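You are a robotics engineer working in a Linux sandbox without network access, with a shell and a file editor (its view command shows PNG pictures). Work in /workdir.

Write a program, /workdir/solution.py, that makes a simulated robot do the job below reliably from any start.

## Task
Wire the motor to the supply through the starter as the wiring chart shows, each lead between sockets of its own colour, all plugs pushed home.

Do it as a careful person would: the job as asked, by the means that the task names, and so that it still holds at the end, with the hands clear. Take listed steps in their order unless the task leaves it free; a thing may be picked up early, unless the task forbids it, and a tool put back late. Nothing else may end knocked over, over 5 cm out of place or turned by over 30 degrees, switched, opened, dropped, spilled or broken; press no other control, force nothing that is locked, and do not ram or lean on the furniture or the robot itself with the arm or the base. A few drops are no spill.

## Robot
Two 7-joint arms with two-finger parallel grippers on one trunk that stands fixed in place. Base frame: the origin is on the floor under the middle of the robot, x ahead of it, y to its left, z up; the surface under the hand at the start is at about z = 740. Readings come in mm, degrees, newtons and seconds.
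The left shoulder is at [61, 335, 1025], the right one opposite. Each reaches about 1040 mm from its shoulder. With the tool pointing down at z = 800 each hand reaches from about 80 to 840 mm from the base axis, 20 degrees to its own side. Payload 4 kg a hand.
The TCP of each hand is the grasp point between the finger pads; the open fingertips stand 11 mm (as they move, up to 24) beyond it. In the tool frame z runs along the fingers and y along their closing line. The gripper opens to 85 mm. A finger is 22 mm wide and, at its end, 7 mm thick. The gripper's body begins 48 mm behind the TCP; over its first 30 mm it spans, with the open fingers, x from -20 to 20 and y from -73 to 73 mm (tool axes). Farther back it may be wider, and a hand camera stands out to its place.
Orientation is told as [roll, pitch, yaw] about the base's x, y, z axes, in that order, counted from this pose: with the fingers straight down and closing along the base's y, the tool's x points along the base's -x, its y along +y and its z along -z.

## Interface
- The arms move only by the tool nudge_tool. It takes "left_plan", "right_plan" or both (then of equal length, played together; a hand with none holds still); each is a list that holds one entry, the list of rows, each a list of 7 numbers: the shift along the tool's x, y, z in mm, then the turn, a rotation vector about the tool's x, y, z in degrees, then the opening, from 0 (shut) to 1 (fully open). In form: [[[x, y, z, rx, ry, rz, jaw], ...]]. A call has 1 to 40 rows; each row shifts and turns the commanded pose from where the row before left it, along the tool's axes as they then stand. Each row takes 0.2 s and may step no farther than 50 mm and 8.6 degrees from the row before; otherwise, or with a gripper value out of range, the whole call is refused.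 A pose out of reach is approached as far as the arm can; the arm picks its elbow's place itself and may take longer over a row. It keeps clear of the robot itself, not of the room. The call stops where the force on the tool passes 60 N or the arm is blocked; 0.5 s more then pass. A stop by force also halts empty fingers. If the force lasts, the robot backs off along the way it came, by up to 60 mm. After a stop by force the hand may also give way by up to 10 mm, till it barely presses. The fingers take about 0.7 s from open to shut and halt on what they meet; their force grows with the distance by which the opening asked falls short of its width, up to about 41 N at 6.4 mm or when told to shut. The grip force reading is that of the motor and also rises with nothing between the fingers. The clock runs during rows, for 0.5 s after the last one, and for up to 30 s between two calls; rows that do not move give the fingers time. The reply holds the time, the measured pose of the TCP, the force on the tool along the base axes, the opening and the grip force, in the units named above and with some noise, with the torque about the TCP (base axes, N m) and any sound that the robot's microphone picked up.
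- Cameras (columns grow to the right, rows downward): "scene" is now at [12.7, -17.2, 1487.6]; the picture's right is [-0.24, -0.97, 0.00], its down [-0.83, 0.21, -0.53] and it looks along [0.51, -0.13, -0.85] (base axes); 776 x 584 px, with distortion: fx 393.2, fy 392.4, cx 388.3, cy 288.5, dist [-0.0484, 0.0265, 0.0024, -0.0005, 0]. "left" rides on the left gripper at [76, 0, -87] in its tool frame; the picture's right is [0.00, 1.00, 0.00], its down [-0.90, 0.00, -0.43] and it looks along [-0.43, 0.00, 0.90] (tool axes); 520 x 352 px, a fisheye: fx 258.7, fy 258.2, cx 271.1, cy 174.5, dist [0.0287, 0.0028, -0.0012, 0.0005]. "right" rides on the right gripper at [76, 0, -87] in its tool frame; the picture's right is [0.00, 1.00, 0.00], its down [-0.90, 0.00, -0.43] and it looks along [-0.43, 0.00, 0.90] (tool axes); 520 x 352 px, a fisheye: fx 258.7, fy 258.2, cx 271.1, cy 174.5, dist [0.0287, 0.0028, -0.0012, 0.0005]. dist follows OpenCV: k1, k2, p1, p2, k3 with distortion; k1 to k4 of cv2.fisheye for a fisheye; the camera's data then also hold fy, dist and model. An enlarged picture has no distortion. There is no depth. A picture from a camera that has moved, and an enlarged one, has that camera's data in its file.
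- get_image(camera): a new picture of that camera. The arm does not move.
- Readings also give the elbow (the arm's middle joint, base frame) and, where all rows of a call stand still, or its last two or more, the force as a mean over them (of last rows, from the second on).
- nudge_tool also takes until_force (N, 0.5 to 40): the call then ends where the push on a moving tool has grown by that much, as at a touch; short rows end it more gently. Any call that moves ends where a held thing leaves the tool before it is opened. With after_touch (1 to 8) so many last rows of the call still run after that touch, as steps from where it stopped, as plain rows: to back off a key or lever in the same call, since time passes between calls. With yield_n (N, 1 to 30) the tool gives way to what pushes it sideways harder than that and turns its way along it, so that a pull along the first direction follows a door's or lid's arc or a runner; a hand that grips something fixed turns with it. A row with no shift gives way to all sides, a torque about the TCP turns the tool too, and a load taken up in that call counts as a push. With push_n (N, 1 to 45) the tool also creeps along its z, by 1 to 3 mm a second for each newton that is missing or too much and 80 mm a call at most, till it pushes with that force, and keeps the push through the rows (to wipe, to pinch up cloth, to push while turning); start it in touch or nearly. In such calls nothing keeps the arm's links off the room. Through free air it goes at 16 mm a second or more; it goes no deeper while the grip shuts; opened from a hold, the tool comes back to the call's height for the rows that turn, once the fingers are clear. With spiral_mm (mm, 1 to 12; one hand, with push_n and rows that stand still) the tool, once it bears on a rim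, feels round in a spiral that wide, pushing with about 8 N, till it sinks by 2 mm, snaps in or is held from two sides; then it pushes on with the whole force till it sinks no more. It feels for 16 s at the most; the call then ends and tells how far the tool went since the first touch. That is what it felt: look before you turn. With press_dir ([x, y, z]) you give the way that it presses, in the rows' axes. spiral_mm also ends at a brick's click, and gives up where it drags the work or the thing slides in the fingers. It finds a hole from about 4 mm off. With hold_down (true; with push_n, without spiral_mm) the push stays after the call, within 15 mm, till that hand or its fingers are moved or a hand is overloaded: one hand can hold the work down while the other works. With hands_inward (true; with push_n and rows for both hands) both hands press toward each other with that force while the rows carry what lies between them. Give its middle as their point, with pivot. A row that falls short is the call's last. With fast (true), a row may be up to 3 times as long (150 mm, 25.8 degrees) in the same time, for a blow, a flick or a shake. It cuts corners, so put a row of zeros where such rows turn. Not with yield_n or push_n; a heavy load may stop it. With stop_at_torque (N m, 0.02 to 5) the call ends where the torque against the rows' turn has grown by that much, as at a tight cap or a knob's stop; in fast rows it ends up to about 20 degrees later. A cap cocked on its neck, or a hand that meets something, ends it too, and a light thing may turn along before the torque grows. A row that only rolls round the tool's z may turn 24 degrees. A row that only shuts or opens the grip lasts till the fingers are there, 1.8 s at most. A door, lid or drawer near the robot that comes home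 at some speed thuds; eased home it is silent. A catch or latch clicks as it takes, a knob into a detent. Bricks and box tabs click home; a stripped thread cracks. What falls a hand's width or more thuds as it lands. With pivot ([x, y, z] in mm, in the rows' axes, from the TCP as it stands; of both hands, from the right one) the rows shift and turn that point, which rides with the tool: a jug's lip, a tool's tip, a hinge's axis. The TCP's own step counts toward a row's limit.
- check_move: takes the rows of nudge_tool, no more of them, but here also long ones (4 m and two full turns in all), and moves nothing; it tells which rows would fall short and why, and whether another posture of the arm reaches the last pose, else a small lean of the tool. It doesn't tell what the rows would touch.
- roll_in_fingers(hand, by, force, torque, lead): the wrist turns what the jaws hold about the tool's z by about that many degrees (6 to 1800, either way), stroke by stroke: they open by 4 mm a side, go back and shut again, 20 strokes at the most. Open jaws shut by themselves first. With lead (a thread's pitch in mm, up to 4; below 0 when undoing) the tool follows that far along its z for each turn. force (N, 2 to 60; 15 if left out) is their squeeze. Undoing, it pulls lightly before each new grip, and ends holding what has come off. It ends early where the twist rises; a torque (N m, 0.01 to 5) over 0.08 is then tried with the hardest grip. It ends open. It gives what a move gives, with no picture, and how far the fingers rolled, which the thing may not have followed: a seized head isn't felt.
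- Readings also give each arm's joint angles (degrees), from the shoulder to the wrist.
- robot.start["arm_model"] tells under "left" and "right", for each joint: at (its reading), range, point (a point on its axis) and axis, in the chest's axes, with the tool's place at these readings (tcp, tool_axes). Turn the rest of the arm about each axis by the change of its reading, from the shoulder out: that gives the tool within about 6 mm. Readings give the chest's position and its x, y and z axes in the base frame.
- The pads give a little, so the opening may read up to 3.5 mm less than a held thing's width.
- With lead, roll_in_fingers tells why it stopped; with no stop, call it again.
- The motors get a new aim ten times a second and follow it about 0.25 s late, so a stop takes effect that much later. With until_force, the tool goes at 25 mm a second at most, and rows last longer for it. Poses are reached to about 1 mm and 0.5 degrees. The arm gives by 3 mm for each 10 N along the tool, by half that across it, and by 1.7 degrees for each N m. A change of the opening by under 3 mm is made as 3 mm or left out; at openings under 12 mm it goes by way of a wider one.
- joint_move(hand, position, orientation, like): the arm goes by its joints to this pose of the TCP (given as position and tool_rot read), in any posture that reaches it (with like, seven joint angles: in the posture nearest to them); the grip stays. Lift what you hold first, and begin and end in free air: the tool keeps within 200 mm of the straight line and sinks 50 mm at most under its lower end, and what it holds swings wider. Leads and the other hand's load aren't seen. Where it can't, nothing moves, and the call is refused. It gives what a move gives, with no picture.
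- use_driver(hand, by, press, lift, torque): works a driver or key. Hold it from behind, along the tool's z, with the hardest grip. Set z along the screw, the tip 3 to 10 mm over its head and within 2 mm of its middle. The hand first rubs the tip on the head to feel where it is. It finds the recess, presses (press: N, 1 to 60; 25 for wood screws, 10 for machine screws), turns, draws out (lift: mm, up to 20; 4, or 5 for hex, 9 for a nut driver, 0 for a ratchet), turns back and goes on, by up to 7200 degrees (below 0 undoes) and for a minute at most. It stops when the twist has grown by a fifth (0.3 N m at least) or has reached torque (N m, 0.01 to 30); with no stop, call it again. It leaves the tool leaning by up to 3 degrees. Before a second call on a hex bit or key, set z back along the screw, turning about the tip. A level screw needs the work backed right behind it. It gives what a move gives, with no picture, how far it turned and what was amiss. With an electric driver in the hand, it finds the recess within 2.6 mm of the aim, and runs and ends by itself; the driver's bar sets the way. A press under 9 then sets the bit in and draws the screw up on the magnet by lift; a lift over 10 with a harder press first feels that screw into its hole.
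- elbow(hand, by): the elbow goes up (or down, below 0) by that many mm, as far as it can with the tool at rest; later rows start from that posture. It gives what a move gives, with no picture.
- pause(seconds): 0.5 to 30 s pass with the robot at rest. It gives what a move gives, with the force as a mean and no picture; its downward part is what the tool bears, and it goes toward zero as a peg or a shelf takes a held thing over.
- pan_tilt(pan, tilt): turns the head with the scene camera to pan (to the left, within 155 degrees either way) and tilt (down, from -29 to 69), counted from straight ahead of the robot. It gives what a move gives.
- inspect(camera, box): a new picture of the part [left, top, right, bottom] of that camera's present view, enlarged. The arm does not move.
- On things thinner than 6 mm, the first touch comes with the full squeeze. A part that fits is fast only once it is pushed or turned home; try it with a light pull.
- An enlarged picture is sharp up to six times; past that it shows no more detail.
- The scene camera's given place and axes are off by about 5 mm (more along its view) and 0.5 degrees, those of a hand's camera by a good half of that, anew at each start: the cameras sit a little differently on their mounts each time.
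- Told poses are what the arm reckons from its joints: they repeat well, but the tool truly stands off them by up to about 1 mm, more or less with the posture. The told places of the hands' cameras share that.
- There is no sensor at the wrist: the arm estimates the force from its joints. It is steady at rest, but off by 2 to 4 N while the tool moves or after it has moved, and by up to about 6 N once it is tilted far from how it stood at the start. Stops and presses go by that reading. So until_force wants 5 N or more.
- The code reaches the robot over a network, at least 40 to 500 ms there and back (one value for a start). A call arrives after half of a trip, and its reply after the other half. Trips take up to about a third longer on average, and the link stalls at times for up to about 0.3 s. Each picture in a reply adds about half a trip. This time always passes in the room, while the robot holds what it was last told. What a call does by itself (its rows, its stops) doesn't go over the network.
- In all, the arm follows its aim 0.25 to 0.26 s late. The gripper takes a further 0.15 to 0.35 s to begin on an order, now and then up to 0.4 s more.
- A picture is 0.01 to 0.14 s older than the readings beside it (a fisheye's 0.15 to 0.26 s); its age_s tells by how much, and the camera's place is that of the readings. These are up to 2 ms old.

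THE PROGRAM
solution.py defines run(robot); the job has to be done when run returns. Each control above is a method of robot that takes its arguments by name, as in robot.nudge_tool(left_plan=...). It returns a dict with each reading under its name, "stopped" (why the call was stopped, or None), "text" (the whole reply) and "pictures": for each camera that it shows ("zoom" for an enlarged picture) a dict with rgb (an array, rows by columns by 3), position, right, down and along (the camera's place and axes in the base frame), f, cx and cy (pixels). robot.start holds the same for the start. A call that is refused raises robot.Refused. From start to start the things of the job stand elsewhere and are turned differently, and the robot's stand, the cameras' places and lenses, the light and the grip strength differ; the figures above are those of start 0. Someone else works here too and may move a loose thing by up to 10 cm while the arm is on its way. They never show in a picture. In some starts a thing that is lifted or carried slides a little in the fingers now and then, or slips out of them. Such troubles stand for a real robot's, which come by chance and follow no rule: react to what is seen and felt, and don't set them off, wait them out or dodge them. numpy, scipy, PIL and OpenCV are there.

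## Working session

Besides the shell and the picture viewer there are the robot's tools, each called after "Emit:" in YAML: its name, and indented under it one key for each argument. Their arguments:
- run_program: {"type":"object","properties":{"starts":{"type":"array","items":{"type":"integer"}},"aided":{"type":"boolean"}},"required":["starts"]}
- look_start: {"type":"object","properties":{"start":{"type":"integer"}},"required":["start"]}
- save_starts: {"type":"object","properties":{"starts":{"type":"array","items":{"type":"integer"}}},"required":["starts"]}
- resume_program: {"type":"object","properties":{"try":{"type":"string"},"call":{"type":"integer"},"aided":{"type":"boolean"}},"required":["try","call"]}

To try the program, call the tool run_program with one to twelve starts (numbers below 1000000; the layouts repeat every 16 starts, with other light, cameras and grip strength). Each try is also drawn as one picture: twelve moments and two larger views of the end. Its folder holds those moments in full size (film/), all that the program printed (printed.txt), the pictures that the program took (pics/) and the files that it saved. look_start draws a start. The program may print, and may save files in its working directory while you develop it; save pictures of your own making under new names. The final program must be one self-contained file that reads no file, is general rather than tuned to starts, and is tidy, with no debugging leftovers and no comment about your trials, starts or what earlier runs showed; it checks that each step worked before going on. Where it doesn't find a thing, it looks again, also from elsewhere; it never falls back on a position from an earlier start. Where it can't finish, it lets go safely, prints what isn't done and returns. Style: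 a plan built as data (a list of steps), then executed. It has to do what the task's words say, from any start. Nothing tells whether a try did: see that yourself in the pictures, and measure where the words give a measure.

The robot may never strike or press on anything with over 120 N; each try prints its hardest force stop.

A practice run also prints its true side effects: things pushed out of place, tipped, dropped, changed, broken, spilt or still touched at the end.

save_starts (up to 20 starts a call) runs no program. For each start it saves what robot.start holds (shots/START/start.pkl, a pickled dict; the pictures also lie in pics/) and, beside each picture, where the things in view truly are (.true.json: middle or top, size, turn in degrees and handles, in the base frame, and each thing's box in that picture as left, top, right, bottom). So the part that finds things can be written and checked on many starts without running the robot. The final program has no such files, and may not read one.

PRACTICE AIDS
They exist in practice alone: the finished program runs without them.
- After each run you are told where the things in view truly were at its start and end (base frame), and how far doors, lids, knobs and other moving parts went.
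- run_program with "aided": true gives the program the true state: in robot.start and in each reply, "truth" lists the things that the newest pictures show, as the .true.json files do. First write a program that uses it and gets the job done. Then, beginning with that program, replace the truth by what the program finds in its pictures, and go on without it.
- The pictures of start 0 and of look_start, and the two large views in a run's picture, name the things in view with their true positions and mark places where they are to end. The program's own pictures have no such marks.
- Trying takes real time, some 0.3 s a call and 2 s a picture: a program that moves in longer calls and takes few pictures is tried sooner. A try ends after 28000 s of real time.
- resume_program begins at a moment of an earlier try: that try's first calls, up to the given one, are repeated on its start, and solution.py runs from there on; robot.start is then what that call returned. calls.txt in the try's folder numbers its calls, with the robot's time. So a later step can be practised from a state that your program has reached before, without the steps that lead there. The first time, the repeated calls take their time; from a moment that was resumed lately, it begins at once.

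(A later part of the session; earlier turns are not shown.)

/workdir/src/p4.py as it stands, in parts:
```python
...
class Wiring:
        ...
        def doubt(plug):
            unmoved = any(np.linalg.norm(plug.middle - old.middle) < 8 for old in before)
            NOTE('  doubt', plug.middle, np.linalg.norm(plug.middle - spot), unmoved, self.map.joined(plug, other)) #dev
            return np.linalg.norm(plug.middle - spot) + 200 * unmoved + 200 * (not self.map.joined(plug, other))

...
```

View /workdir/tmp/b.png

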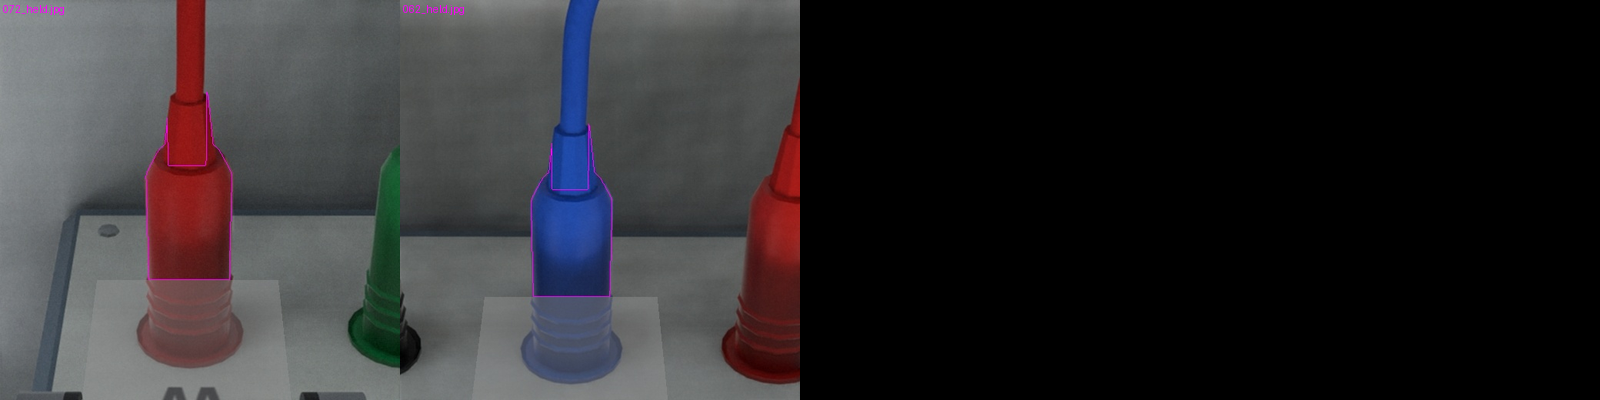

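View /workdir/tmp/a.png

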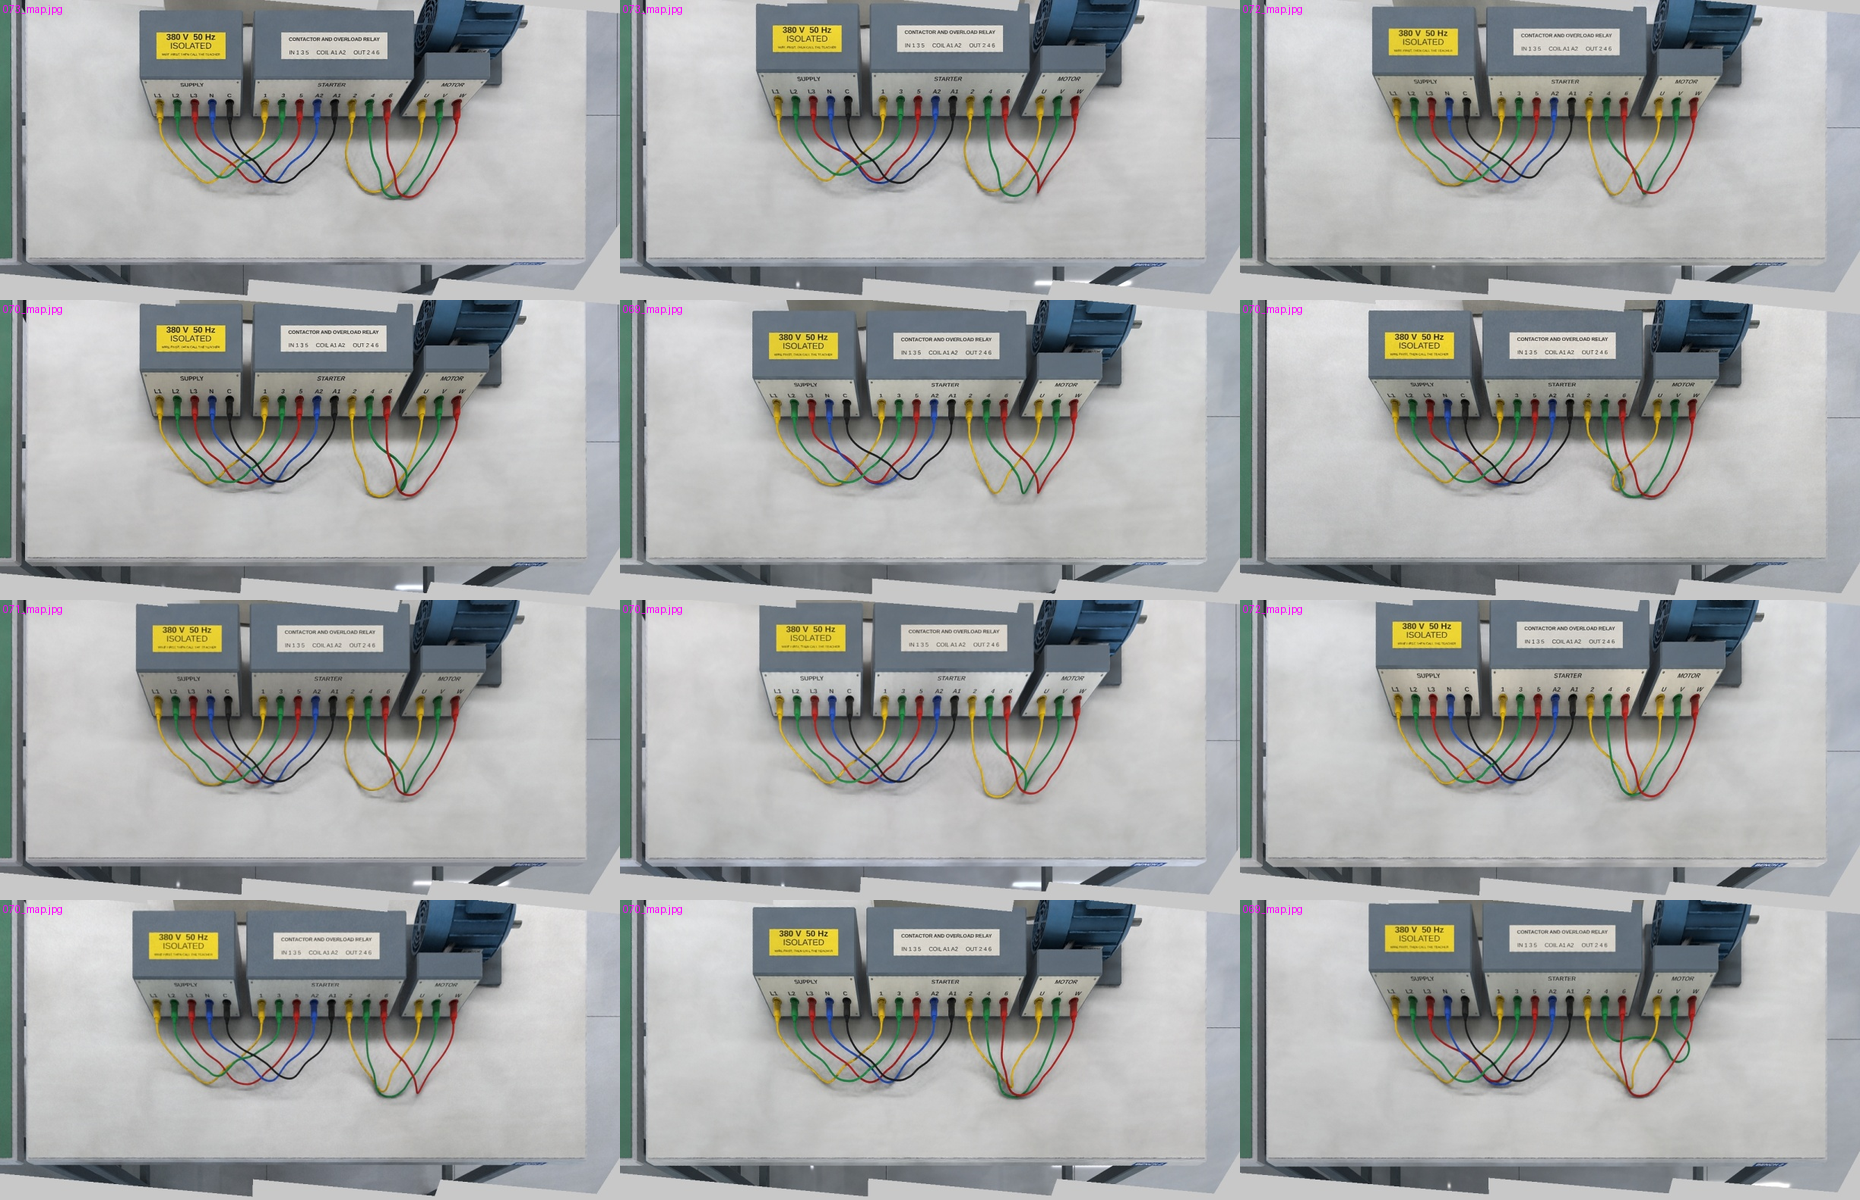

